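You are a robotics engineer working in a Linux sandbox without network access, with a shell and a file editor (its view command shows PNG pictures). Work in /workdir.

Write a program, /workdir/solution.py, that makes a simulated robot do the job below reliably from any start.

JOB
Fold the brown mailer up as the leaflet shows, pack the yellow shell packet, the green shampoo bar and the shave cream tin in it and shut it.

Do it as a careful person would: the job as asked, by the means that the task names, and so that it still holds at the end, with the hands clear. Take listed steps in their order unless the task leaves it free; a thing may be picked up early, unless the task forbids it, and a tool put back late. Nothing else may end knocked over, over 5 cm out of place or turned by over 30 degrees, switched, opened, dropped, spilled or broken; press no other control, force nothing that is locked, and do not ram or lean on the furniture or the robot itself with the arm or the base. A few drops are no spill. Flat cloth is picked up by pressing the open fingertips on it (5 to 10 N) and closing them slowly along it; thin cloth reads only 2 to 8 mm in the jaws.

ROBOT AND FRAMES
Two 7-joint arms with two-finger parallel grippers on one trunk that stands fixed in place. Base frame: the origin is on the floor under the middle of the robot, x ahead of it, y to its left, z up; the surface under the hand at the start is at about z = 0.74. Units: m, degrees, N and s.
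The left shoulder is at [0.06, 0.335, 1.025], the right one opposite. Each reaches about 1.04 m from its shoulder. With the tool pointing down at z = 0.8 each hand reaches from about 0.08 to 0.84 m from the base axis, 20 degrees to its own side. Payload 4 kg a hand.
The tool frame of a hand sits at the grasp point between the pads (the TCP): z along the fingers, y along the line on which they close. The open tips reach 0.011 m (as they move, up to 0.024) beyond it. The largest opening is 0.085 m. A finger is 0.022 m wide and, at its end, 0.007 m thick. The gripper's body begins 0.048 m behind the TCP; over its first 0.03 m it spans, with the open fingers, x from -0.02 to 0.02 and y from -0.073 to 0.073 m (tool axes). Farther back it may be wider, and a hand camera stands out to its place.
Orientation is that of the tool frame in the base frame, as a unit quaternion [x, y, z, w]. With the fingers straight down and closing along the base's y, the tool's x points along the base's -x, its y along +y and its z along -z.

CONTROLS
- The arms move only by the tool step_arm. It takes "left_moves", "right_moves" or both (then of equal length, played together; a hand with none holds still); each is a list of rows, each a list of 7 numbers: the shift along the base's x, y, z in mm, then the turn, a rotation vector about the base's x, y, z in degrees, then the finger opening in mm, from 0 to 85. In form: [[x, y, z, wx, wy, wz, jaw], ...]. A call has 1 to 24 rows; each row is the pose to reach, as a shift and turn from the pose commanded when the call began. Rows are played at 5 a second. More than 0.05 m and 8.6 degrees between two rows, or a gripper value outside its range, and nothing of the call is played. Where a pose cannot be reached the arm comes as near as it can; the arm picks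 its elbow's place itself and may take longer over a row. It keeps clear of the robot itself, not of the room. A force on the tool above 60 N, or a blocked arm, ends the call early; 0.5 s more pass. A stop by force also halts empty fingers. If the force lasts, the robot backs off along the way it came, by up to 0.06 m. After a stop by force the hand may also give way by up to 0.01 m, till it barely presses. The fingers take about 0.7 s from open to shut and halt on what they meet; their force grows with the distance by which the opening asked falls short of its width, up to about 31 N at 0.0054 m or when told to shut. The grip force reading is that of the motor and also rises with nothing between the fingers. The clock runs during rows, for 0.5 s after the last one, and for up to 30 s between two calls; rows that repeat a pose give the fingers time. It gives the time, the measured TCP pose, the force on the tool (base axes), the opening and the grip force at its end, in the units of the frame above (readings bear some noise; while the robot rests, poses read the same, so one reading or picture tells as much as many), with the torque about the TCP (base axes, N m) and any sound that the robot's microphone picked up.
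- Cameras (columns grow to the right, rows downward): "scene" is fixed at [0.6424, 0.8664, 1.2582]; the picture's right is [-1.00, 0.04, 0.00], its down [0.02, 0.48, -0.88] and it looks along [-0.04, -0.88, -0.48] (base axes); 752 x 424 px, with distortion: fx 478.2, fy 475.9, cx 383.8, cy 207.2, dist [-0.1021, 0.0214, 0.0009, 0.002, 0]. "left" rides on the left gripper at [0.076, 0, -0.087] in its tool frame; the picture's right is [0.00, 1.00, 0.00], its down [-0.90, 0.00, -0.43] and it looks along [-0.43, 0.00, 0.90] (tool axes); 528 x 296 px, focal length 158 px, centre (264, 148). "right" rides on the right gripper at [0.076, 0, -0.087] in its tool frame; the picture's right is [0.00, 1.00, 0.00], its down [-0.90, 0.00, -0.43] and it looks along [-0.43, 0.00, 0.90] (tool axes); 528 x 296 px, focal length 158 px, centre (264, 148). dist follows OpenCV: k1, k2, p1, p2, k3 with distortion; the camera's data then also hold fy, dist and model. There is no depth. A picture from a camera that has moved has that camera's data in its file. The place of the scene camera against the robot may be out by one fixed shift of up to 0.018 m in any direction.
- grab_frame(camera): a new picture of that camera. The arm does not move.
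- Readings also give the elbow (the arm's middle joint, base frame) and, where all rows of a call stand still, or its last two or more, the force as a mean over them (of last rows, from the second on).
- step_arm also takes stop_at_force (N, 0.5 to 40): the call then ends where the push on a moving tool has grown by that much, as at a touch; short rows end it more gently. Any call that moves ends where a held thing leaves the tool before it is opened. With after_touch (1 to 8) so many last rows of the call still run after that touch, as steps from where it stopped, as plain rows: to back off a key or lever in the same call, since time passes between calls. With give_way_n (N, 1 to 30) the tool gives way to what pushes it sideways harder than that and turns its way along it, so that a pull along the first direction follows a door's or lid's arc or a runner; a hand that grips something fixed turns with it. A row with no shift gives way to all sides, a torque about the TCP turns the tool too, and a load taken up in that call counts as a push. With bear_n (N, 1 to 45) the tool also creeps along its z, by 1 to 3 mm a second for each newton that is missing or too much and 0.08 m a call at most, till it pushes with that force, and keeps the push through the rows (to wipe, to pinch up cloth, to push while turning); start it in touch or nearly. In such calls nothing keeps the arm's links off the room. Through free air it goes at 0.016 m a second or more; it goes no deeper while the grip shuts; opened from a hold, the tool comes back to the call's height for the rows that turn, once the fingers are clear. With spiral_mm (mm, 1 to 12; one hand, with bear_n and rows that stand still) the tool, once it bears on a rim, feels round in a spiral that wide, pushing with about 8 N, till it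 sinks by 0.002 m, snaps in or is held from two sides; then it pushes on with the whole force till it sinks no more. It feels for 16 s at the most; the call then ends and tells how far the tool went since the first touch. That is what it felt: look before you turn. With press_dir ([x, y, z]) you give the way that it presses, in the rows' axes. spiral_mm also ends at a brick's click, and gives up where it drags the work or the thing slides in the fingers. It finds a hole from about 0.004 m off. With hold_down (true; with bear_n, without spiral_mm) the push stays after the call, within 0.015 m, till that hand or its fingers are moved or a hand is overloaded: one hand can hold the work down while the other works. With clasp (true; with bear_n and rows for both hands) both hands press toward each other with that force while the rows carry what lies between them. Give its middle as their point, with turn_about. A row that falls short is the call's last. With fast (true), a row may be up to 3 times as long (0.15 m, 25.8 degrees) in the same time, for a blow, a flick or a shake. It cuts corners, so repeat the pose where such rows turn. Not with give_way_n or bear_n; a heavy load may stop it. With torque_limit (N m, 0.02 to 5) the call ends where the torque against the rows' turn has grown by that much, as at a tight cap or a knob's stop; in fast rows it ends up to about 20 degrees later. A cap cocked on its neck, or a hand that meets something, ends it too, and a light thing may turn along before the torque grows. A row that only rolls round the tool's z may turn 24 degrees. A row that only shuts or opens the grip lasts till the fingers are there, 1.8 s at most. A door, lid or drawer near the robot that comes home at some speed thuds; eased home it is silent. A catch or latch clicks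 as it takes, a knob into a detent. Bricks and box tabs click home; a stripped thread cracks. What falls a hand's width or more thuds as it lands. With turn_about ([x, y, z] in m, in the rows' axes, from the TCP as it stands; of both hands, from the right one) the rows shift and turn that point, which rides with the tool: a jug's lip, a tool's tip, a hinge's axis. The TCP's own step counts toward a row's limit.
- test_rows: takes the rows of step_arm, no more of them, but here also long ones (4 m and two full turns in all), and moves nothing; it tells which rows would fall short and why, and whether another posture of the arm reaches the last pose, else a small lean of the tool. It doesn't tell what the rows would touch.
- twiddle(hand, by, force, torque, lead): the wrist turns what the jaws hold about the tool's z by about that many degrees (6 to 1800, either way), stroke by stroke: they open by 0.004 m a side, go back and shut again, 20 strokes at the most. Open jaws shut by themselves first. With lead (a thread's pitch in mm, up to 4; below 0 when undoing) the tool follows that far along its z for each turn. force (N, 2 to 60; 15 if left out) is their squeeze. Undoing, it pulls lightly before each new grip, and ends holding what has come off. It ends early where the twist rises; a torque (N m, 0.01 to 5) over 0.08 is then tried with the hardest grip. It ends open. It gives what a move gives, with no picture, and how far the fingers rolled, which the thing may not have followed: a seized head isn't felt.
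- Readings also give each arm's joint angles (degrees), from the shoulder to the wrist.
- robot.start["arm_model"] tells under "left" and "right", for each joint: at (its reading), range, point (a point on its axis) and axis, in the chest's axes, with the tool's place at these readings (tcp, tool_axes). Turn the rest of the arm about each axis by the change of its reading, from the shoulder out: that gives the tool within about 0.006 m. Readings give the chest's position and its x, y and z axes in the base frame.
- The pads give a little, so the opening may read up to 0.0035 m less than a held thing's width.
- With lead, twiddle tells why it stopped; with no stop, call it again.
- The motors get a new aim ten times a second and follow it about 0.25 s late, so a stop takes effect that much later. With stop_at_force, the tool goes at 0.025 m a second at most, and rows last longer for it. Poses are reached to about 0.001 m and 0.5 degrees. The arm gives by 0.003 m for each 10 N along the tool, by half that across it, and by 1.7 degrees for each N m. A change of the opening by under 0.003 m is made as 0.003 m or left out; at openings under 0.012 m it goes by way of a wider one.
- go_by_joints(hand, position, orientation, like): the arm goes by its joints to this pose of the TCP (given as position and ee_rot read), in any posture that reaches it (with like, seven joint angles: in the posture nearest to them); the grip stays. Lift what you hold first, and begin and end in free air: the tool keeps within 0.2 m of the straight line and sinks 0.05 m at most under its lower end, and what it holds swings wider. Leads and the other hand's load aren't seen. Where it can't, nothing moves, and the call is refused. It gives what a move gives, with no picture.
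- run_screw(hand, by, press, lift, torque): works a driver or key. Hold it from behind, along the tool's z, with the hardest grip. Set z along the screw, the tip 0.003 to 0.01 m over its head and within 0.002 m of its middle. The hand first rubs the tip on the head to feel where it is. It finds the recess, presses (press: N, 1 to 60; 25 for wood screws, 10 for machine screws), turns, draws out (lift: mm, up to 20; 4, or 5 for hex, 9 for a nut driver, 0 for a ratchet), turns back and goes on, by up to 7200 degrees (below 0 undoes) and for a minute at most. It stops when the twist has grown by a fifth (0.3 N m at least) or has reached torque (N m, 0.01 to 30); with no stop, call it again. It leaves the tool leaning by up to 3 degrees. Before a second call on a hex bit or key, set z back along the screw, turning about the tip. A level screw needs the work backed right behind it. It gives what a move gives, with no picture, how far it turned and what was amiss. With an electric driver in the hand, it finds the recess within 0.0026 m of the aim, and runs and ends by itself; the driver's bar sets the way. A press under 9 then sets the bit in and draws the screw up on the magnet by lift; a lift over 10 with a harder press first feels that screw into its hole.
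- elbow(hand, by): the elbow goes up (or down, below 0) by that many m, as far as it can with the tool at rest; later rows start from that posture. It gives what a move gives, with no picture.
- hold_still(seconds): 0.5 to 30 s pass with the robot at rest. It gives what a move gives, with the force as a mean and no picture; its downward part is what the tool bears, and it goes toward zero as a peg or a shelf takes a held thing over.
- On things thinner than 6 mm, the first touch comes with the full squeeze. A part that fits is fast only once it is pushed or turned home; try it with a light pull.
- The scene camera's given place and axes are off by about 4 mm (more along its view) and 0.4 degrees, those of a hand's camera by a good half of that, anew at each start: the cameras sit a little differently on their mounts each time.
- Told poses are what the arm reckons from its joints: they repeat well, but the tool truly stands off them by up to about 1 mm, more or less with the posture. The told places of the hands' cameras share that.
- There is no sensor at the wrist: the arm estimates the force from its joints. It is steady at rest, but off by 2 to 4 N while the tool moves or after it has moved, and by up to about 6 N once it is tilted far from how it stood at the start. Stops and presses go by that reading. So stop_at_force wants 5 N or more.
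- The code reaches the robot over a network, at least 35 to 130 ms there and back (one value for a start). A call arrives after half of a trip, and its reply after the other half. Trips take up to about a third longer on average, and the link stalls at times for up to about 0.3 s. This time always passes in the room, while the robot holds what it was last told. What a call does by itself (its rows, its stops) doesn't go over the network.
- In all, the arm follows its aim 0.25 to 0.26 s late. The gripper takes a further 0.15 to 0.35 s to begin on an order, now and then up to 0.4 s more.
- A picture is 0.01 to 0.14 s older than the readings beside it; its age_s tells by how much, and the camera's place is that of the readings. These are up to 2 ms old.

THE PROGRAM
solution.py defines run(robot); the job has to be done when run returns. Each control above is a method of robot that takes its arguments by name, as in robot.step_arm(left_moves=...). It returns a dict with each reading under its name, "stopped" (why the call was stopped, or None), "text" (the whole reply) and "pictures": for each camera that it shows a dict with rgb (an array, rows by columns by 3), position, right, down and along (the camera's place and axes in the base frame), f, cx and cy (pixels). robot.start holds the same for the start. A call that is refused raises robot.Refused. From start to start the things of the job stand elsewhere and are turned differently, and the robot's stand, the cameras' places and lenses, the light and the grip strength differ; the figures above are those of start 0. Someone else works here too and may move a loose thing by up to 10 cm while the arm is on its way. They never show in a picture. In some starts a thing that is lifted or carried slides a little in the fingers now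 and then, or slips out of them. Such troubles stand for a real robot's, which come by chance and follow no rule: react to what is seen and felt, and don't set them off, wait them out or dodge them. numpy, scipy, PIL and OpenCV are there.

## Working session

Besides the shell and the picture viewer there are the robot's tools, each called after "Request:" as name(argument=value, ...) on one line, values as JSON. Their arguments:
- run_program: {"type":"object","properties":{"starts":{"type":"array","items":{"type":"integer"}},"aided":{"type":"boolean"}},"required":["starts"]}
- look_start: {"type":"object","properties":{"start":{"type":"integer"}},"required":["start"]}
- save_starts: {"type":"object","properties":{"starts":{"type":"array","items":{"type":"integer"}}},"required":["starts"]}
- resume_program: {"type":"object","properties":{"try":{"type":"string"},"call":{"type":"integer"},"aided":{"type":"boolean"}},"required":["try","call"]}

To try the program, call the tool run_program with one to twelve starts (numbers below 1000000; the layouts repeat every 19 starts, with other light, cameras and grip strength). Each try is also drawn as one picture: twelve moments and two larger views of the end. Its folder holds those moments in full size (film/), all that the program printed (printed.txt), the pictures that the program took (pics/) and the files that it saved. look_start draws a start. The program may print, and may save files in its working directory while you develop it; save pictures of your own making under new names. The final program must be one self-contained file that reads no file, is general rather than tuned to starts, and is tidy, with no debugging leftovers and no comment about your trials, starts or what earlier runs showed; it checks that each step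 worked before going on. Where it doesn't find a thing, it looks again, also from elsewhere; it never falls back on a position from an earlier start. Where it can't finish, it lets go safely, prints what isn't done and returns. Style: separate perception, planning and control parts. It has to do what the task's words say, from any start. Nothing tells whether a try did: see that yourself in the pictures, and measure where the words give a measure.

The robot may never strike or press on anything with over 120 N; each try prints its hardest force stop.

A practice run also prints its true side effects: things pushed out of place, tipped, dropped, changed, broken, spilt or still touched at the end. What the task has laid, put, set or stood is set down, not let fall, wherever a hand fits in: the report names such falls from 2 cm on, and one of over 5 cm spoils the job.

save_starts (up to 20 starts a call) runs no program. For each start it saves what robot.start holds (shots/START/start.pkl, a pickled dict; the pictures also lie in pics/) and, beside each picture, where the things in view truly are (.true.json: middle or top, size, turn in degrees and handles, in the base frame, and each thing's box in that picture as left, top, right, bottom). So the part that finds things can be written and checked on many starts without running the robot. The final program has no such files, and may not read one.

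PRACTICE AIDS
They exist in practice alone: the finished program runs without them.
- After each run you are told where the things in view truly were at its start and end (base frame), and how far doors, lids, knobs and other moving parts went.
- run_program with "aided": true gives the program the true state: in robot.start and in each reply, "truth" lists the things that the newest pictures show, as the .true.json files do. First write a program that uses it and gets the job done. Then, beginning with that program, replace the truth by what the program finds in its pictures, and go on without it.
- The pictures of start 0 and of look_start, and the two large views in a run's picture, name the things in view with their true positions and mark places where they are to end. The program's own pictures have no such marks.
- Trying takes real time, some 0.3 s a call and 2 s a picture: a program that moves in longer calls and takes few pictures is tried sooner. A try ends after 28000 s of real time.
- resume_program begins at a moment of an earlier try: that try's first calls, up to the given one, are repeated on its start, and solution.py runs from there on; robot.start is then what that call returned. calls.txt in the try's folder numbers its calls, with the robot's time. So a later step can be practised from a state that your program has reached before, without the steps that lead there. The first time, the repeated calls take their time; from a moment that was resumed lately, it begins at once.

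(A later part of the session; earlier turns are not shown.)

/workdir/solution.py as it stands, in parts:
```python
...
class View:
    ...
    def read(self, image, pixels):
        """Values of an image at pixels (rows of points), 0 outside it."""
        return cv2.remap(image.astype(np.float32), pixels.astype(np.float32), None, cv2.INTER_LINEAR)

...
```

```bash
cd /workdir; cat src/40_control.py; cat dev/build.py dev/wrap.py
```

```text
# ======================================================================================
# Control
# ======================================================================================

class Failure(Exception):
    """A step did not work."""


class Dropped(Failure):
    """What the fingers carried has left them."""


Tool = namedtuple('Tool', 'position axes jaw')


def between(start, end, speed, turn):
    """How many rows lie between two tool poses."""
    length = max(np.linalg.norm(end.position - start.position) / speed,
                 np.linalg.norm(turn_between(start.axes, end.axes)) / turn)
    return max(1, int(np.ceil(length - 1e-6)))


def blend(start, end, count):
    rotation = turn_between(start.axes, end.axes)
    return [Tool(start.position + t * (end.position - start.position), turned(t * rotation) @ start.axes,
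                 start.jaw + t * (end.jaw - start.jaw)) for t in np.arange(1, count + 1) / count]


class Arm:
    """One arm's kinematics, to foresee where its elbow goes and to know what it hides."""

    def __init__(self, model, chest, side):
        self.side = side
        self.zero, self.range = np.array(model['at']), np.array(model['range'])
        self.points, self.tcp = (1000 * (np.array(model[key]) + chest) for key in ('point', 'tcp'))
        self.joint_axes = np.array([unit(axis) for axis in model['axis']])
        self.tool = Rotation.from_matrix(np.array(model['tool_axes']).T).as_matrix()

    def forward(self, joints):
        """The TCP, the tool's axes, a point on each joint and the Jacobian (lengths in 0.3 m)."""
        axes, origin, points, directions = np.eye(3), np.zeros(3), [], []
        for point, axis, angle in zip(self.points, self.joint_axes, joints - self.zero):
            points.append(axes @ point + origin)
            directions.append(axes @ axis)
            step = rot(axis, angle)
            axes, origin = axes @ step, origin + axes @ (point - step @ point)
        tcp, points, directions = axes @ self.tcp + origin, np.array(points), np.array(directions)
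        return tcp, axes @ self.tool, points, np.hstack([np.cross(directions, tcp - points) / 300, directions]).T

    def follow(self, joints, position, axes):
        """The joints after the shortest way to a tool pose."""
        for _ in range(8):
            tcp, tool, _, jacobian = self.forward(joints)
            error = np.r_[np.degrees((position - tcp) / 300), turn_between(tool, axes)]
            if np.linalg.norm(error) < 0.05:
                break
            step = jacobian.T @ np.linalg.solve(jacobian @ jacobian.T + 1e-4 * np.eye(6), error)
            joints = np.clip(joints + step * min(1, 12 / np.abs(step).max()), *self.range.T)
        return joints

    def raised(self, joints):
        """The joints with the elbow at its highest and the tool where it is."""
        position, axes = self.forward(joints)[:2]
        for _ in range(40):
            _, _, points, jacobian = self.forward(joints)
            idle = np.linalg.svd(jacobian)[2][-1]
            rise = idle[:3] @ np.cross(jacobian[3:, :3].T, points[3] - points[:3])[:, 2]
            if abs(rise) < 6:
                break
            joints = self.follow(joints + idle * np.clip(rise / 10, -4, 4), position, axes)
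        return joints

    def strain(self, joints):
        """Grows as a joint nears its limit, or the elbow sinks, swings out or comes in by the trunk."""
        shoulder, elbow, wrist = self.forward(joints)[2][[1, 3, 5]]
        out = -self.side * elbow[1] - max(abs(shoulder[1]), -self.side * wrist[1])
        inward = self.side * unit(np.cross(Z, wrist - shoulder)) @ (elbow - shoulder)
        margin = np.minimum(joints - self.range[:, 0], self.range[:, 1] - joints)
        excess = [(out - (35 if self.side > 0 else 135)) / 50, min(inward - 155, 215 - abs(elbow[1])) / 50,
                  (TABLE + 220 - elbow[2]) / 50, *(1 - margin / 15)]
        return np.maximum(excess, 0).sum()

    def wants_raising(self, joints):
        strain = self.strain(joints)
        if strain < 0.3:
            return False
        raised = self.raised(joints)
        travel = np.linalg.norm(self.forward(raised)[2][3] - self.forward(joints)[2][3])
        return travel > 40 and self.strain(raised) < strain - 0.3


class Hands:
    """Moves the two hands along poses given in some body's frame, and keeps the last readings."""

    ROWS = 24

    def __init__(self, robot):
        self.robot, self.reading = robot, robot.start
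        chest = np.array(robot.start['chest position'])
        self.arms = {hand: Arm(robot.start['arm_model'][hand], chest, sx) for sx, hand in SIDE.items()}
        self.aim = {hand: self.measured(hand, min(self.width(hand), 85)) for hand in self.arms}
        self.clicks = 0
        self.carrying = False

    def call(self, name, **arguments):
        self.reading = getattr(self.robot, name)(**arguments)
        self.clicks += sum(heard.count('click') for heard in re.findall(r'heard:.*', self.reading['text']))

    def measured(self, hand, jaw):
        return Tool(1000 * np.array(self.reading[f'{hand}_position']),
                    Rotation.from_quat(self.reading[f'{hand}_ee_rot']).as_matrix(), jaw)

    def width(self, hand):
        return 1000 * self.reading[f'{hand}_gripper_width']

    def force(self, hand):
        return np.array(self.reading[f'{hand}_wrist_force'])

    def joints(self, hand):
        return np.array(self.reading[f'{hand}_joint angles'], float)

    def pose(self, frame, hand):
        """The pose last asked of a hand."""
        position, axes, jaw = self.aim[hand]
        return Pose(frame.to_own(position + axes[:, 2] * tip_beyond_tcp(jaw)), frame.axes.T @ axes, jaw)

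    def tip(self, frame, hand):
        """Where the fingertips are."""
        position, axes, width = self.measured(hand, self.width(hand))
        return frame.to_own(position + axes[:, 2] * tip_beyond_tcp(width))

    def picture(self, hand):
        return self.robot.grab_frame(camera=hand)['pictures'][hand]

    def blockers(self, hand):
        """Balls (centre, radius) that cover what of the robot may show in a hand's camera."""
        balls = []
        for name, arm in self.arms.items():
            position, axes, jaw = self.measured(name, self.width(name))
            parts = [(0, y * (jaw / 2 + 6), tip_beyond_tcp(jaw) - z, 15) for y in (-1, 1) for z in (8, 26)]
            if name != hand:
                parts += [(0, y * (jaw / 2 + 12), -45, 27) for y in (-1, 1)] + [(82, 0, -103, 28), (50, 0, -155, 55)]
                parts += [(0, 0, z, 55) for z in range(-100, -360, -50)]
                elbow, _, wrist = arm.forward(self.joints(name))[2][3:6]
                balls += [(point, 60) for point in np.linspace(elbow, wrist, 7)]
            balls += [(position + axes @ part[:3], part[3]) for part in np.array(parts)]
        return balls

    @staticmethod
    def tool(frame, pose):
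        axes = frame.axes @ pose.axes
        return Tool(frame.to_base(pose.point) - axes @ (pose.offset + Z * tip_beyond_tcp(pose.jaw)), axes, pose.jaw)

    def move(self, frame, paths, speed=40, turn=8, **options):
        """Takes the hands through their lists of poses in step. Tells whether a touch ended it."""
        rows, last = {hand: [] for hand in paths}, dict(self.aim)
        for index in range(max(map(len, paths.values()))):
            goals = {hand: self.tool(frame, poses[min(index, len(poses) - 1)]) for hand, poses in paths.items()}
            count = max(between(last[hand], goal, speed, turn) for hand, goal in goals.items())
            for hand, goal in goals.items():
                rows[hand] += blend(last[hand], goal, count)
            last = goals
        return self.play(rows, options)

    def travel(self, frame, paths, speed=40):
        """A move that ends at rest in free air, where the aim is brought in line with the readings."""
        length = max(map(len, paths.values())) + 2
        self.move(frame, {hand: poses + poses[-1:] * (length - len(poses)) for hand, poses in paths.items()}, speed)
        for hand in paths:
            self.aim[hand] = self.measured(hand, self.aim[hand].jaw)

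    def play(self, rows, options):
        """Sends rows in calls of the length allowed, and goes on where a flap's slip stopped one."""
        stalls = 0
        while any(rows.values()):
            count = min(self.ROWS, *map(len, rows.values()))
            if not options:
                count = self.mind_elbows(rows, count)
            moves = {f'{hand}_moves': [self.row(hand, tool) for tool in tools[:count]] for hand, tools in rows.items()}
            self.call('step_arm', **moves, **options)
            stop, short = self.reading['stopped'], 'out of reach' in self.reading['text']
            slipped = bool(stop) and 'left the tool' in stop
            if stop:
                row = re.search(r'row (\d+)', self.reading['text'])
                count = int(np.clip(int(row.group(1)) - 2 * slipped, 0, count)) if row else 0
            for hand, tools in rows.items():
                wanted = self.aim[hand] = tools[count - 1] if count else self.aim[hand]
                if stop or short or 'bear_n' in options:
                    position, axes, jaw = self.measured(hand, wanted.jaw)
                    give = (axes.T @ self.force(hand)) * (0.15, 0.15, 0.3) * ('bear_n' in options)
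                    self.aim[hand] = Tool(position - axes @ give, axes, jaw)
                if short and not stop and between(self.aim[hand], wanted, 25, 8) > 1:
                    raise Failure('a pose is out of reach')
            if slipped and self.carrying:
                raise Dropped('it slipped out of the fingers')
            if stop and not slipped and 'stop_at_force' in options:
                return True
            stalls += bool(stop)
            if stop and (not slipped or stalls > 6):
                raise Failure(f'the arm was stopped ({stop})')
            rows = {hand: tools[count:] for hand, tools in rows.items()}
            if any(rows.values()):
                gap = max(between(self.aim[hand], tools[0], 45, 8.3) for hand, tools in rows.items())
                rows = {hand: blend(self.aim[hand], tools[0], gap) + tools[1:] for hand, tools in rows.items()}
        return False

    def row(self, hand, tool):
        aim = self.aim[hand]
        return np.r_[tool.position - aim.position, turn_between(aim.axes, tool.axes), np.clip(tool.jaw, 0, 85)].tolist()

    def mind_elbows(self, rows, count):
        """How many rows can be played before an elbow has to go up; one that has to now is raised."""
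        def safe_rows(hand):
            arm, joints = self.arms[hand], self.joints(hand)
            for index, tool in enumerate(rows[hand][:count]):
                joints = arm.follow(joints, tool.position, tool.axes)
                if arm.wants_raising(joints):
                    return index
            return count
        for hand in rows:
            safe = safe_rows(hand)
            if safe == 0:
                self.call('elbow', hand=hand, by=0.4)
                safe = safe_rows(hand) or count
            count = min(count, safe)
        return count

    def wrist_flipped(self, hand):
        return self.joints(hand)[5] < 0

    def take_posture(self, frame, hand, pose):
        tool = self.tool(frame, pose._replace(jaw=self.aim[hand].jaw))
        self.call('go_by_joints', hand=hand, position=(tool.position / 1000).tolist(),
                  orientation=Rotation.from_matrix(tool.axes).as_quat().tolist(), like=ARM_POSTURE)
        self.aim[hand] = tool

    def bear(self, frame, hand, force, rows, direction=-Z, **options):
        """Pushes with a force for so many rows."""
        self.move(frame, {hand: [self.pose(frame, hand)] * rows}, bear_n=force,
                  press_dir=(frame.axes @ unit(direction)).tolist(), **options)

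    def touch_down(self, frame, hand, depth):
        return self.move(frame, {hand: [shifted(self.pose(frame, hand), 0, 0, -depth)]}, stop_at_force=6)

    def hold_down(self, frame, hand, force):
        """Presses on what lies under the fingertips and stays so, without pushing it sideways."""
        unloaded = self.force(hand)
        if not self.touch_down(frame, hand, 30):
            raise Failure('there is nothing under the fingertips')
        self.bear(frame, hand, force, 3, hold_down=True)
        ease = (frame.axes.T @ (self.force(hand) - unloaded)) * (0.6, 0.8, 0)
        poses = [shifted(self.pose(frame, hand), *(share * ease)) for share in (0.5, 1, 1, 1)]
        self.move(frame, {hand: poses}, bear_n=force, press_dir=[0, 0, -1], hold_down=True)

    def wait(self, seconds):
        self.call('hold_still', seconds=seconds)
"""build.py final | build.py [stop=N] [resume=RUN:STEP] [extra=file]"""
import sys,glob,base64,zlib,pickle
A=dict(a.split('=') if '=' in a else (a,1) for a in sys.argv[1:])
s=''.join(open(f).read() for f in sorted(glob.glob('/workdir/src/*.py')))
if 'final' not in A:
    s+=open('/workdir/dev/wrap.py').read()
    if 'stop' in A: s+=f"_D.STOP={A['stop']}\n"
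    if 'resume' in A:
        r,st=A['resume'].split(':'); d=glob.glob(f'/workdir/runs/{r}*')[0]; b=open(f'{d}/state{int(st):02d}.pkl','rb').read()
        s+=f"_D.RESUME={base64.b64encode(zlib.compress(b))!r}\n"; print('resume',d.split('/')[-1],'call',pickle.loads(b)['call'])
    if 'extra' in A: s+=open(A['extra']).read()
open('/workdir/solution.py','w').write(s)


# ---------------- DEV WRAPPER (practice only) ----------------
import pickle as _pk, base64 as _b64, traceback as _tb, time as _time, zlib as _zl
np.set_printoptions(precision=1, suppress=True, linewidth=250)
_SH={'back wall':'back','front wall':'front','left outer wall':'left wall','right outer wall':'right wall','left wall top':'left strip','right wall top':'right strip','left lid wing':'left wing','right lid wing':'right wing','tuck flap':'tuck'}
_AB={'front':'F','back':'B','lid':'LID','tuck':'T'}
for _s in ('left','right'):
    for _k,_v in (('wall','O'),('strip','T'),('inner wall','I'),('wing','W'),('front ear','FE'),('back ear','BE')): _AB[f'{_s} {_k}']=_s[0].upper()+_v
_CEN={'front':((0,-94.5),None),'back':((0,94.5),None),'lid':((0,187.3),'back'),'left wall':((-133.8,0),None),'right wall':((133.8,0),None),'left strip':((-172.7,0),'left wall'),'right strip':((172.7,0),'right wall')}
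class _D:
    n=0; ang={}; things={}; job=None; looks=0; fresh={}; shown={}; MOCK=False; K=0; RESUME=None; STOP=99
def _truth(r):
    t=r.get('truth')
    if not t: return
    if isinstance(t,dict): t=t['things']
    _D.things.update({x['name']:x for x in t}); _D.last={x['name']:x for x in t}
    for x in t:
        if 'now' in x: k=x['name'][13:]; _D.ang[_SH.get(k,k)]=x['now']
def _tpose():
    m=_D.things.get('brown mailer')
    if not m: return None
    A=[[0,0]]; B=[m['centre'][:2]]
    for k,x in _D.last.items():
        c=_SH.get(k[13:],k[13:])
        if c in _CEN and all(abs(_D.ang.get(p,0))<1.5 for p in (c,_CEN[c][1])): A.append(_CEN[c][0]); B.append(x['centre'][:2])
    A=np.array(A,float); B=np.array(B)*1000
    if len(A)<3: return vec(B[0,0],B[0,1],m['yaw'])
    a=(A-A.mean(0))@[1,1j]; b=(B-B.mean(0))@[1,1j]; y=np.angle((b*a.conj()).sum()); o=B.mean(0)@[1,1j]-(A.mean(0)@[1,1j])*np.exp(1j*y)
    return vec(o.real,o.imag,np.degrees(y))
def _p(*a):
    t=re.sub(' +',' ',' '.join(map(str,a))).replace('[ ','[').replace(' ]',']')
    if _D.MOCK: print(t)
    else:
        with open('log.txt','a') as f: f.write(t+'\n')
def _err(b):
    t=_tpose()
    if t is None or b is None: return ''
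    return np.r_[b.to_own(vec(t[0],t[1],740))[:2],wrap(t[2]-b.state['yaw'])]
class _Robot:
    def __init__(s,r): s.r=r; s.start=r.start; s.Refused=r.Refused; _truth(r.start)
    def __getattr__(s,name):
        def f(**k):
            r=getattr(s.r,name)(**k); _D.n+=1; _truth(r)
            if name=='elbow': _p(f'#{_D.n} elbow',k['hand'])
            odd=[l for l in r.get('text','').split('\n') if l and not l.startswith(('time_s','left_','right_','chest','left joints','right joints')) and 'changed by as much' not in l and 'hardest press' not in l]
            if odd and name!='grab_frame': _p(f'#{_D.n} !',' | '.join(odd)[:(60 if 'left the tool' in odd[0] else 220)])
            return r
        return f
_move=Hands.move
def _lmove(s,frame,paths,*a,**k):
    try: return _move(s,frame,paths,*a,**k)
    finally:
        if not _D.MOCK or _D.MOCK>1:
            fr=_D.job.mailer or frame
            ch=' '.join(f'{_AB[n]}{v:.0f}' for n,v in _D.ang.items() if abs(v-_D.shown.get(n,0))>=1.5); _D.shown.update({n:v for n,v in _D.ang.items() if abs(v-_D.shown.get(n,0))>=1.5})
            _p(f'#{_D.n} {s.reading["time_s"]:.0f}s',*[f'{h[0]}:{s.tip(fr,h).round().astype(int)} F{(fr.axes.T@s.force(h)).round().astype(int)} w{s.width(h):.0f}' +(f' q{s.joints(h)[5]:.0f}' if abs(s.joints(h)[5])<15 else '') for h in paths],_err(_D.job.mailer),ch)
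Hands.move=_lmove
_vinit=View.__init__
def _lview(s,picture,camera,blockers=()):
    _vinit(s,picture,camera,blockers); s.raw=(picture,list(blockers))
View.__init__=_lview
def _dump(kind,views,**k):
    _D.looks+=1
    if _D.MOCK: return
    V=[({**v.raw[0],'rgb':cv2.imencode('.png',v.raw[0]['rgb'])[1]},v.raw[1],v.camera.gain,dict(v.camera.state)) for v in views]
    _pk.dump(dict(kind=kind,views=V,truth=_tpose(),ang=dict(_D.ang),things=dict(_D.things),call=_D.n,**k),open(f'look{_D.looks:03d}_{kind}.pkl','wb'))
_track=track_mailer
def track_mailer(mailer,views,expected,*a,**k):
    t0=_time.time(); f=_track(mailer,views,expected,*a,**k); _dump('track',views,state=dict(mailer.state),expected=expected,result=dict(f.body.state))
    _p(f' L{_D.looks} ag{f.agreement:.2f} n{f.count} sp{vec(*(f.spread[k] for k in PLACE))} err',_err(f.body),*[f'{_AB[n]}{f.body.state[n]:.0f}/{_D.ang.get(n,"?")}' for n in _AB if n in expected or abs(f.body.state[n]-_D.ang.get(n,f.body.state[n]))>8])
    return f
_fg=find_good
def find_good(good,views,*a,**k):
    b=_fg(good,views,*a,**k); _dump('good',views,good=good.name,args=(a,k)); t=_D.things.get(good.name)
    _p(f' L{_D.looks}',good.colour,b and b.origin,b and t and np.r_[np.array(t['centre'])*1000-b.origin-Z*good.height/2,wrap(t['yaw']-b.state['yaw'],180)],t and t['tilt'])
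    return b
_fb=find_blank
def find_blank(views):
    b=_fb(views); _dump('blank',views); _p(f' L{_D.looks} blank',b and vec(*(b.state[k] for k in PLACE)),'err',_err(b)); return b
def _save(job,i):
    h=job.hands
    S=dict(step=i,call=_D.n,cams={k:(c.gain,c.state) for k,c in job.cameras.items()},aim={k:tuple(v) for k,v in h.aim.items()},ang=_D.ang,
           model=_D.model,bodies={k:getattr(job,k) and getattr(job,k).state for k in ('mailer','board')},edge=job.table_edge,packed=[g.name for g in job.packed])
    if not _D.MOCK: _pk.dump(S,open(f'state{i:02d}.pkl','wb'))
_run=run
def run(robot):
    robot=_Robot(robot); S=_D.RESUME and _pk.loads(_zl.decompress(_b64.b64decode(_D.RESUME)))
    if S:
        robot.start=dict(robot.start,arm_model=S['model']); _D.n=S['call']; _D.ang.update({**S['ang'],**_D.ang})
        robot.start['pictures']={h:robot.r.grab_frame(camera=h)['pictures'][h] for h in ('left','right')}; _D.n+=2
    _D.model=robot.start['arm_model']; steps=Job.steps
    def logged(job):
        _D.job=job
        if S:
            for k,(g,st) in S['cams'].items(): job.cameras[k].gain=g; job.cameras[k].state.update(st)
            job.hands.aim={k:Tool(*v) for k,v in S['aim'].items()}; job.table_edge=S['edge']; job.packed=[g for g in GOODS if g.name in S['packed']]
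            job.mailer=Body(mailer_panels(),'card',**S['bodies']['mailer']); job.board=Body({'board':BOARD},'board',**S['bodies']['board'])
        def one(i,name,f):
            def g():
                _p(f'== {i} {name} (call {_D.n}, {_time.time()-T0:.0f}s real)'); _save(job,i)
                try: f()
                except (Failure,robot.Refused) as e: _p('FAIL',e); raise
                except Exception: _p(_tb.format_exc()); raise Failure('of a bug')
            return name,g
        return [one(i,n,f) for i,(n,f) in enumerate(steps(job)) if (S['step'] if S else 0)<=i<_D.STOP]
    Job.steps=logged; T0=_time.time()
    try: _run(robot)
    finally: Job.steps=steps
    _p('END',f'{_time.time()-T0:.0f}s real',_tpose(),*[f'{_AB[n]}{v:.0f}' for n,v in _D.ang.items()])
```

```bash
cd /workdir; cat src/50_job.py
```

```text
# ======================================================================================
# The job
# ======================================================================================

BASE = Body({}, None)


def ear(sx, sy):
    return f'{SIDE[sx]} {END[sy]} ear'


class Job:
    """The leaflet's steps. One hand holds the mailer down while the other folds."""

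    def __init__(self, robot):
        self.hands = Hands(robot)
        self.cameras = {hand: Camera(robot.start['pictures'][hand]) for hand in self.hands.arms}
        self.first_views = [self.view(hand, robot.start['pictures'][hand]) for hand in self.cameras]
        self.mailer = self.board = self.table_edge = None
        self.packed = []

    def steps(self):
        return [('find the mailer and the goods', self.survey),
                ('slide the mailer to where both hands reach it', self.square_up),
                ('fold the front wall up', self.fold_front),
                ('fold the back wall up', self.fold_back),
                ('fold the ears in', self.fold_ears),
                ('roll the right wall over', self.close_right_side),
                ('roll the left wall over', self.close_left_side),
                *((f'pack the {good.name}', lambda good=good: self.pack(good)) for good in GOODS),
                ('fold the wings and the tuck flap in', self.fold_lid_flaps),
                ('shut the lid', self.shut)]

    # ---- Shared moves and looks ----

    def move(self, speed=40, turn=8, **paths):
        self.hands.move(self.mailer, paths, speed, turn)

    def travel(self, **paths):
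        self.hands.travel(self.mailer, paths)

    def play(self, hand, strokes):
        for poses, speed, turn in strokes:
            self.hands.move(self.mailer, {hand: poses}, speed, turn)

    def view(self, hand, picture=None):
        return View(picture or self.hands.picture(hand), self.cameras[hand], self.hands.blockers(hand))

    def views(self):
        return [self.view(hand) for hand in self.cameras]

    def angle(self, hinge):
        return self.mailer.state[hinge]

    def look(self, expected=None):
        """Finds the mailer again; expected gives the likely angles of hinges that were worked on."""
        fit = track_mailer(self.mailer, self.views(), expected or {})
        if fit.agreement < 0.3 or fit.count < 15:
            raise Failure('the mailer cannot be made out')
        self.mailer = fit.body

    def hold(self, hand, route, force=30):
        """Presses the mailer to the table under the end of a route."""
        self.travel(**{hand: route[:-1]})
        self.look()
        self.travel(**{hand: route[-1:]})
        self.hands.hold_down(self.mailer, hand, force)

    def unwind(self, sx):
        """Rolls a free hand's wrist back, high beside the mailer, if leaning has flipped it over."""
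        hand, aside = SIDE[sx], at(280 * sx, -40, 260, down(outward(sx) + 45 * sx))
        if self.hands.wrist_flipped(hand):
            here = self.hands.pose(self.mailer, hand)
            self.travel(**{hand: [here._replace(point=vec(260 * sx, -30, 150)), here._replace(point=aside.point)]})
            self.hands.take_posture(self.mailer, hand, aside)
            self.travel(**{hand: [shifted(aside, -40 * sx, 10, -130)._replace(jaw=here.jaw)]})

    def raise_flap(self, hand, hinge, angle, plan, overlaps):
        """Pries a flat flap up, with another overlap each time it slips off."""
        for overlap in overlaps:
            ready, strokes = plan(overlap)
            self.travel(**{hand: [shifted(ready, 0, 0, 50)]})
            self.look()
            self.travel(**{hand: [shifted(ready, 0, 0, 20), ready]})
            self.play(hand, strokes)
            self.look({hinge: angle})
            if self.angle(hinge) > angle - 20:
                return
            self.move(**{hand: [shifted(self.hands.pose(self.mailer, hand), 0, 0, 30)]})
        raise Failure(f'the {hinge} panel does not lift')

    # ---- Getting ready ----

    def survey(self):
        for hand, pose in lookout(0).items():
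            self.hands.take_posture(BASE, hand, pose)
        for attempt in range(3):
            self.hands.travel(BASE, {hand: [pose] for hand, pose in lookout(attempt).items()})
            views = self.views()
            self.mailer = find_blank(views)
            views += self.first_views
            if self.mailer:
                self.mailer = refine(self.mailer, views, PLACE, self.cameras.values()).body
                self.board, self.table_edge = find_board(views), find_table_edge(views)
                if self.board:
                    return
        raise Failure('the mailer or the goods are not in sight')

    def square_up(self):
        goal = work_place(self.mailer, self.board, self.table_edge)
        for _ in range(5):
            error = vec(*(self.angle(name) for name in PLACE)) - goal
            if abs(error[0]) < 15 and -6 < error[1] < 15 and abs(wrap(error[2])) < 3:
                return self.calibrate()
            self.slide(goal)
        raise Failure('the mailer does not slide into place')

    def slide(self, goal):
        """Drags the flat blank under the fingertips of both hands."""
        def route():
            return [self.mailer.copy(zip(PLACE, place)) for place in slide_route(self.mailer, goal, self.board)]

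        def over(z):
            return {hand: [Pose(BASE.to_own(self.mailer.to_base(spot + Z * z)), down(0), 0)] for hand, spot in grips.items()}
        grips = slide_grips([self.mailer] + route(), self.table_edge)
        self.hands.travel(BASE, {hand: [pose] for hand, pose in lookout(0).items() if hand not in grips} | over(110))
        before = self.mailer
        self.look()
        if np.linalg.norm(self.mailer.origin - before.origin) < 20:
            self.hands.travel(BASE, over(8))
            self.drag(grips, route())
            self.hands.travel(BASE, over(140))
            self.look()

    def drag(self, hands, places):
        """The fingertips press lightly on the mailer and take it along through the places."""
        self.hands.move(BASE, {hand: [self.hands.pose(BASE, hand)] * 5 for hand in hands}, bear_n=10)
        paths = {}
        for hand in hands:
            spot, here = self.hands.pose(self.mailer, hand).point, self.hands.pose(BASE, hand)
            paths[hand] = [here._replace(point=BASE.to_own(place.to_base(spot))) for place in places]
        self.hands.move(BASE, paths, 10, bear_n=10)
        self.mailer = places[-1]

    def calibrate(self):
        """Views of the flat blank from opposite sides show how each camera sits on its hand."""
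        views = []
        for azimuth, x in ((180, 150), (0, 240)):
            self.travel(left=[at(-190, 20, 130, down(90), 85), at(-x, 20, 110, down(azimuth), 85)],
                        right=[at(190, 0, 130, down(90), 85), at(x, 0, 110, down(180 - azimuth), 85)])
            views += self.views()
        fit = refine(self.mailer, views, PLACE, self.cameras.values())
        self.mailer = fit.body

    # ---- Front and back wall ----

    def fold_front(self):
        holder = at(0, 25, 12, down(90, 20, 90), 85)
        self.travel(left=[shifted(holder, -60, 20, 90)], right=[at(140, -130, 90, down(90), 30)])
        self.hold('left', [shifted(holder, 0, 10, 50), holder])
        self.raise_flap('right', 'front', 60, raise_front, (7, 9, 5.5, 8))
        self.move(right=[push_front(angle) for angle in (75, 90, 105, 120, 135)])
        self.move(right=[push_front(angle) for angle in (140, 145, 150, 154, 158)])
        self.hands.wait(4)
        self.travel(right=[push_front(angle) for angle in (140, 120, 100, 75)] + [at(40, -110, 100, down(90, 20, 270))])
        self.look({'front': 86, ear(-1, -1): -20, ear(1, -1): -20})
        if self.angle('front') < 60:
            raise Failure('the front wall does not stay up')

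    def fold_back(self):
        on_floor, on_flap = at(0, 0, 12, down(90, 20, 270), 85), at(200, 0, 12, down(0, 20, 0), 85)
        self.travel(left=[at(0, 40, 40, down(90, 20, 90), 85), at(-110, 230, 60, down(0), 16)],
                    right=[at(40, -110, 110, on_floor.axes, 85)])
        self.hold('right', [shifted(on_floor, 0, -40, 98), on_floor], 35)
        self.raise_flap('left', 'back', 50, raise_back, (4.5, 6, 3.5, 7))
        self.move(turn=5, left=[carry_back(angle) for angle in (65, 80, 88)])
        self.move(left=[carry_back(angle) for angle in (75, 60, 42)])
        self.mailer = self.mailer.copy({'back': 44})
        self.hold('right', [shifted(on_floor, 0, 0, 8), shifted(on_floor, 20, -40, 98), shifted(on_flap, 0, -30, 98), on_flap])
        self.move(left=[carry_back(angle) for angle in (55, 70, 85, 100, 118)]
                  + [push_end(1, 120, -55, 200), push_end(1, 120)])
        self.crease(1)
        self.move(left=[push_end(1, 60, -30), at(-30, 120, 55, push_end(1, 0).axes), at(-200, 120, 60, push_end(1, 0).axes),
                        at(-205, 0, 90, slanted(0, -0.5, 0, 0.85)), at(-60, -95, 95, push_end(-1, 0).axes)]
                  + [push_end(-1, angle, radius=62) for angle in (66, 85, 100, 112)])
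        self.crease(-1)
        self.travel(left=[at(x, y, 100, push_end(-1, 0).axes) for x, y in ((-30, -85), (-190, -60))]
                    + [at(-210, 30, 65, slanted(0, -0.7, 0.15, 0.7))])
        self.look({'front': 98, 'back': 98, 'lid': -6, **{ear(sx, sy): -44 for sx in SIDE for sy in END}})
        if min(self.angle('front'), self.angle('back')) < 75:
            raise Failure('the front or back wall does not stay up')

    def crease(self, sy):
        """Presses a wall far over, so that it springs back no farther than upright."""
        self.move(left=[push_end(sy, angle) for angle in (120, 128, 135, 140, 146)])
        for _ in range(3):
            self.hands.bear(self.mailer, 'left', 28, 18, (0, -0.36 * sy, -0.93))
        self.move(left=[push_end(sy, angle) for angle in (150, 135, 120, 100, 80)])

    # ---- Ears and side walls ----

    def hold_floor(self, sx):
        """The hand of one side presses on the floor, between the walls."""
        on_floor = at(48 * sx, -4, 12, down(outward(sx)), 14)
        self.hold(SIDE[sx], [shifted(on_floor, 0, -8, 90), shifted(on_floor, 0, 0, 48), on_floor])

    def fold_ears(self):
        for sy in (1, -1):
            self.fold_ear(-1, sy)
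        self.unwind(-1)
        self.move(left=[at(-200, -20, 100, down(90, 15, 180), 14), at(-170, -15, 100, down(180), 14)])
        self.hold_floor(-1)
        self.travel(right=[at(200, 0, 50, down(0, 20, 0), 85), at(210, -20, 90, down(90, 10, 0), 40),
                           at(210, 0, 60, down(180, 25, 0)), at(210, 30, 50, down(180, 45, 0))])
        self.look()
        for sy in (1, -1):
            self.fold_ear(1, sy)
        self.unwind(1)

    def fold_ear(self, sx, sy):
        hand = SIDE[sx]
        for _ in range(3):
            start = int(np.clip(self.angle(ear(sx, sy)) + 9, -40, 60))
            ready = push_ear(sx, sy, start, 22)
            self.travel(**{hand: [shifted(ready, 60 * sx, 0, 15), ready]})
            self.move(**{hand: [push_ear(sx, sy, angle) for angle in (*range(start, 130, 20), 135, 150)]})
            self.hands.wait(3)
            clear = push_ear(sx, sy, 80, 6)
            self.travel(**{hand: [push_ear(sx, sy, 125), push_ear(sx, sy, 105), clear, shifted(clear, 65 * sx, 0, 15)]})
            self.look({ear(sx, sy): 80, END[sy]: 86})
            if self.angle(ear(sx, sy)) > 55:
                return
        raise Failure(f'the {ear(sx, sy)} does not stay in')

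    def close_right_side(self):
        self.close_side(1)
        self.unwind(1)
        spare = min(self.angle('y') - 160, clearance(self.mailer, self.board) - 40)
        if spare > 20:
            self.move(right=[at(250, -30, 130, astride(1), 14)])
            self.drag(['left'], [self.mailer.copy({'y': self.angle('y') - spare})])
            self.move(left=[shifted(self.hands.pose(self.mailer, 'left'), 0, 0, 15)])
            self.look()

    def close_left_side(self):
        self.move(left=[at(-48, -4, 60, down(180), 14), at(-48, -12, 100, down(180), 14), at(-220, -25, 100, down(180), 14),
                        at(-250, -25, 80, down(90), 15), at(-262, -5, 60, down(0), 15)],
                  right=[at(130, -25, 110, astride(1), 14)] * 2 + [at(130, -20, 105, down(0), 14)])
        self.hold_floor(1)
        self.close_side(-1)
        self.unwind(-1)
        self.travel(left=[at(-150, -40, 130, astride(-1), 40), at(-220, -30, 130, down(180, 25, 180), 60)],
                    right=[at(48, -4, 60, down(0), 14), at(48, -15, 110, down(0), 14)])
        self.move(right=[at(220, -30, 130, down(0), 60)] + [at(280, -30, 160, down(azimuth), 60) for azimuth in (90, 180)])

    def close_side(self, sx):
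        hand = SIDE[sx]
        self.raise_flap(hand, f'{hand} wall', 55, lambda overlap: raise_side(sx, overlap), (6, 8, 4.5, 7))
        self.move(**{hand: [push_side(sx, *step) for step in ((65, 100), (75, 70), (85, 60), (92, 60))]})
        self.hands.wait(2)
        clicks = self.hands.clicks
        self.play(hand, roll_over(sx) + lock_tabs(sx))
        self.move(4, **{hand: [pinch_wall(sx, 11, 24, 10)] * 4})
        self.travel(**{hand: [at(95 * sx, -30, 110, astride(sx), 24)]})
        self.look({f'{hand} wall': 90, f'{hand} strip': 93, f'{hand} inner wall': 86, ear(sx, -1): 90, ear(sx, 1): 90})
        if self.hands.clicks == clicks:
            raise Failure(f'the tabs of the {hand} wall do not click in')

    # ---- Packing ----

    def pack(self, good):
        for _ in range(5):
            body = self.locate(good)
            try:
                if self.is_inside(body) or (self.pick(good, body) and self.stow(good)):
                    return self.packed.append(good)
            except Dropped:
                self.hands.carrying = False
                here = self.hands.pose(self.mailer, 'right')
                self.travel(right=[Pose(vec(*here.point[:2], 130), here.axes, 70)])
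        raise Failure(f'the {good.name} cannot be picked up')

    def is_inside(self, body):
        return (np.abs(self.mailer.to_own(body.origin)[:2]) < (90, 57)).all()

    def locate(self, good):
        """Looks for a good over the board, then on the way to the mailer and in it."""
        board = self.mailer.to_own(self.board.origin)
        for x, y, _ in (board, board / 2, (0, -20, 0)):
            self.travel(right=[at(x + 30, y, 170, down(180), 85)])
            body = find_good(good, [self.view('right')], TABLE + BOARD.thickness)
            if body:
                return body
        raise Failure(f'the {good.name} is not in sight')

    def pick(self, good, body):
        def over(z, jaw=good.width + 14):
            return Pose(self.mailer.to_own(body.origin) + Z * z, down(grasp_azimuth(good, body, self.mailer)), jaw)
        for height in (100, 40):
            self.travel(right=[over(height, 85)])
            body = find_good(good, [self.view('right')], body.state['z'], body.origin, 40)
            if body is None:
                return False
        self.travel(right=[over(30)])
        self.move(15, right=[over(3)])
        grip = good.width - 3
        self.move(right=[over(3, good.width + 6)] + [over(3, grip)] * 4)
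        self.hands.carrying = True
        self.move(30, right=[over(22, grip), over(100, grip)])
        return True

    def stow(self, good):
        """Sets the good down in the middle of the mailer, on those that are in it."""
        axes, grip = down(270), good.width - 3
        pile = CARD + sum(other.height for other in self.packed)
        here = self.hands.pose(self.mailer, 'right')
        halfway = (azimuth_of(here.axes[:, 0]) % 360 + 225) / 2
        self.move(30, right=[at(*(here.point + vec(210, -30, 115)) / 2, down(halfway), grip),
                             at(210, -30, 115, down(225), grip)])
        self.look()
        self.move(30, right=[at(80, -20, 115, axes, grip), at(0, -8, 115, axes, grip), at(0, 0, 85, axes, grip)])
        self.move(15, right=[at(0, 0, pile + 14, axes, grip), at(0, 4, pile + 9, axes, grip)])
        self.hands.move(self.mailer, {'right': [at(0, 4, pile - 3, axes, grip)]}, 3, stop_at_force=6)
        self.hands.carrying = False
        here = self.hands.pose(self.mailer, 'right')
        wide = here._replace(jaw=good.width + 10)
        self.hands.travel(self.mailer, {'right': [here._replace(jaw=good.width + 4), wide, wide, shifted(wide, 0, -2, 20),
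                                                  at(0, -8, 115, axes, wide.jaw)]}, 25)
        self.move(right=[at(80, -20, 120, axes, 85), at(210, -30, 130, down(200), 85)])
        return True

    # ---- The lid ----

    def hold_rim(self, sx):
        on_rim = at(102 * sx, -18, 82, down(outward(sx), 25, outward(sx)), 60)
        self.hold(SIDE[sx], [shifted(on_rim, 48 * sx, -2, 28), on_rim], 25)

    def fold_lid_flaps(self):
        self.move(left=[at(-220, 30, 200, down(180, 50, 180), 40)],
                  right=[at(240, -40, 130, down(azimuth), 60) for azimuth in (180, 90)]
                  + [at(220, -30, 130, down(0, 25, 0), 60)])
        self.hold_rim(1)
        self.fold_tuck()
        self.fold_wing(-1)
        self.travel(left=[at(-200, -20, 130, down(180, 25, 180), 60)],
                    right=[at(x, -18, z, down(0, 25, 0), 60) for x, z in ((110, 95), (200, 130))])
        self.hold_rim(-1)
        self.move(right=[at(220, 50, 140, down(0, 50, 0), 46)])
        self.fold_wing(1)

    def fold_tuck(self):
        self.travel(left=[grip_tuck(self.angle('lid'), 0, 170, 40)])
        self.look({'lid': -7})
        lid = self.angle('lid')
        self.travel(left=[grip_tuck(lid, 0, 100, 40)])
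        self.move(left=[grip_tuck(lid, 0, 56, jaw) for jaw in (40, 20, 0, 0, 0, 0)])
        self.move(turn=6, left=[grip_tuck(lid, angle, 56, 0) for angle in range(0, 121, 15)])
        self.hands.wait(2)
        self.move(left=[grip_tuck(lid, angle, 56, 0) for angle in (120, 103, 87, 70)]
                  + [grip_tuck(lid, 70, reach, 35) for reach in (56, 56, 56, 56, 100, 170)])
        self.mailer = self.mailer.copy({'tuck': 67})

    def fold_wing(self, sx):
        hand = SIDE[sx]
        self.travel(**{hand: [shifted(fold_wing(sx, self.angle('lid'))[0], 60 * sx, 0, 15)]})
        self.look({'lid': -7, 'tuck': 67})
        ready, strokes, way_out = fold_wing(sx, self.angle('lid'))
        self.travel(**{hand: [ready]})
        self.play(hand, strokes)
        self.hands.wait(4)
        self.play(hand, [way_out])
        self.look({f'{hand} wing': 97})

    def shut(self):
        ready = shut_lid(self.angle('lid'), self.angle('tuck'))[0]
        self.travel(right=[at(200, 40, 230, down(0, 30, 0), 62), shifted(ready, 100, 0, 15)])
        self.look({'lid': -7, 'tuck': 67})
        ready, strokes = shut_lid(self.angle('lid'), self.angle('tuck'))
        self.travel(right=[shifted(ready, 0, 0, 15), ready])
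        self.play('right', strokes)
        self.hands.bear(self.mailer, 'right', 15, 12)
        here = self.hands.pose(self.mailer, 'right')
        self.move(8, right=[shifted(here, 0, 0, 40)])
        self.travel(left=[at(x, -18, z, down(180, 25, 180), 60) for x, z in ((-110, 95), (-200, 130))],
                    right=[at(120, -80, 150, down(0), 85)])
        self.look({'lid': 90, 'tuck': 88})
        if self.angle('lid') < 84:
            raise Failure('the lid does not stay shut')

    def let_go(self):
        """Sets down what is carried, and draws both hands back and up."""
        if self.hands.carrying:
            self.hands.carrying = False
            self.hands.touch_down(BASE, 'right', 150)
        for hand in self.cameras:
            here = self.hands.pose(BASE, hand)
            loose = here._replace(jaw=min(self.hands.width(hand) + 10, 85))
            clear = shifted(loose, *(-80 * here.axes[:, 2]))
            self.hands.move(BASE, {hand: [loose] * 3 + [clear, shifted(clear, 0, 0, 40)]}, 20)


def run(robot):
    job = Job(robot)
    todo = job.steps()
    try:
        while todo:
            todo[0][1]()
            todo.pop(0)
        print('The mailer is folded, packed and shut.')
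    except (Failure, robot.Refused) as error:
        print(f'Giving up because {error}. Not done: ' + '; '.join(name for name, _ in todo) + '.')
        try:
            job.let_go()
        except (Failure, robot.Refused) as error:
            print(f'The hands could not be drawn clear: {error}.')
```

```bash
cd /workdir; python3 dev/build.py; python3 -c "import ast;ast.parse(open('solution.py').read())"; nproc
```

```text
2
```

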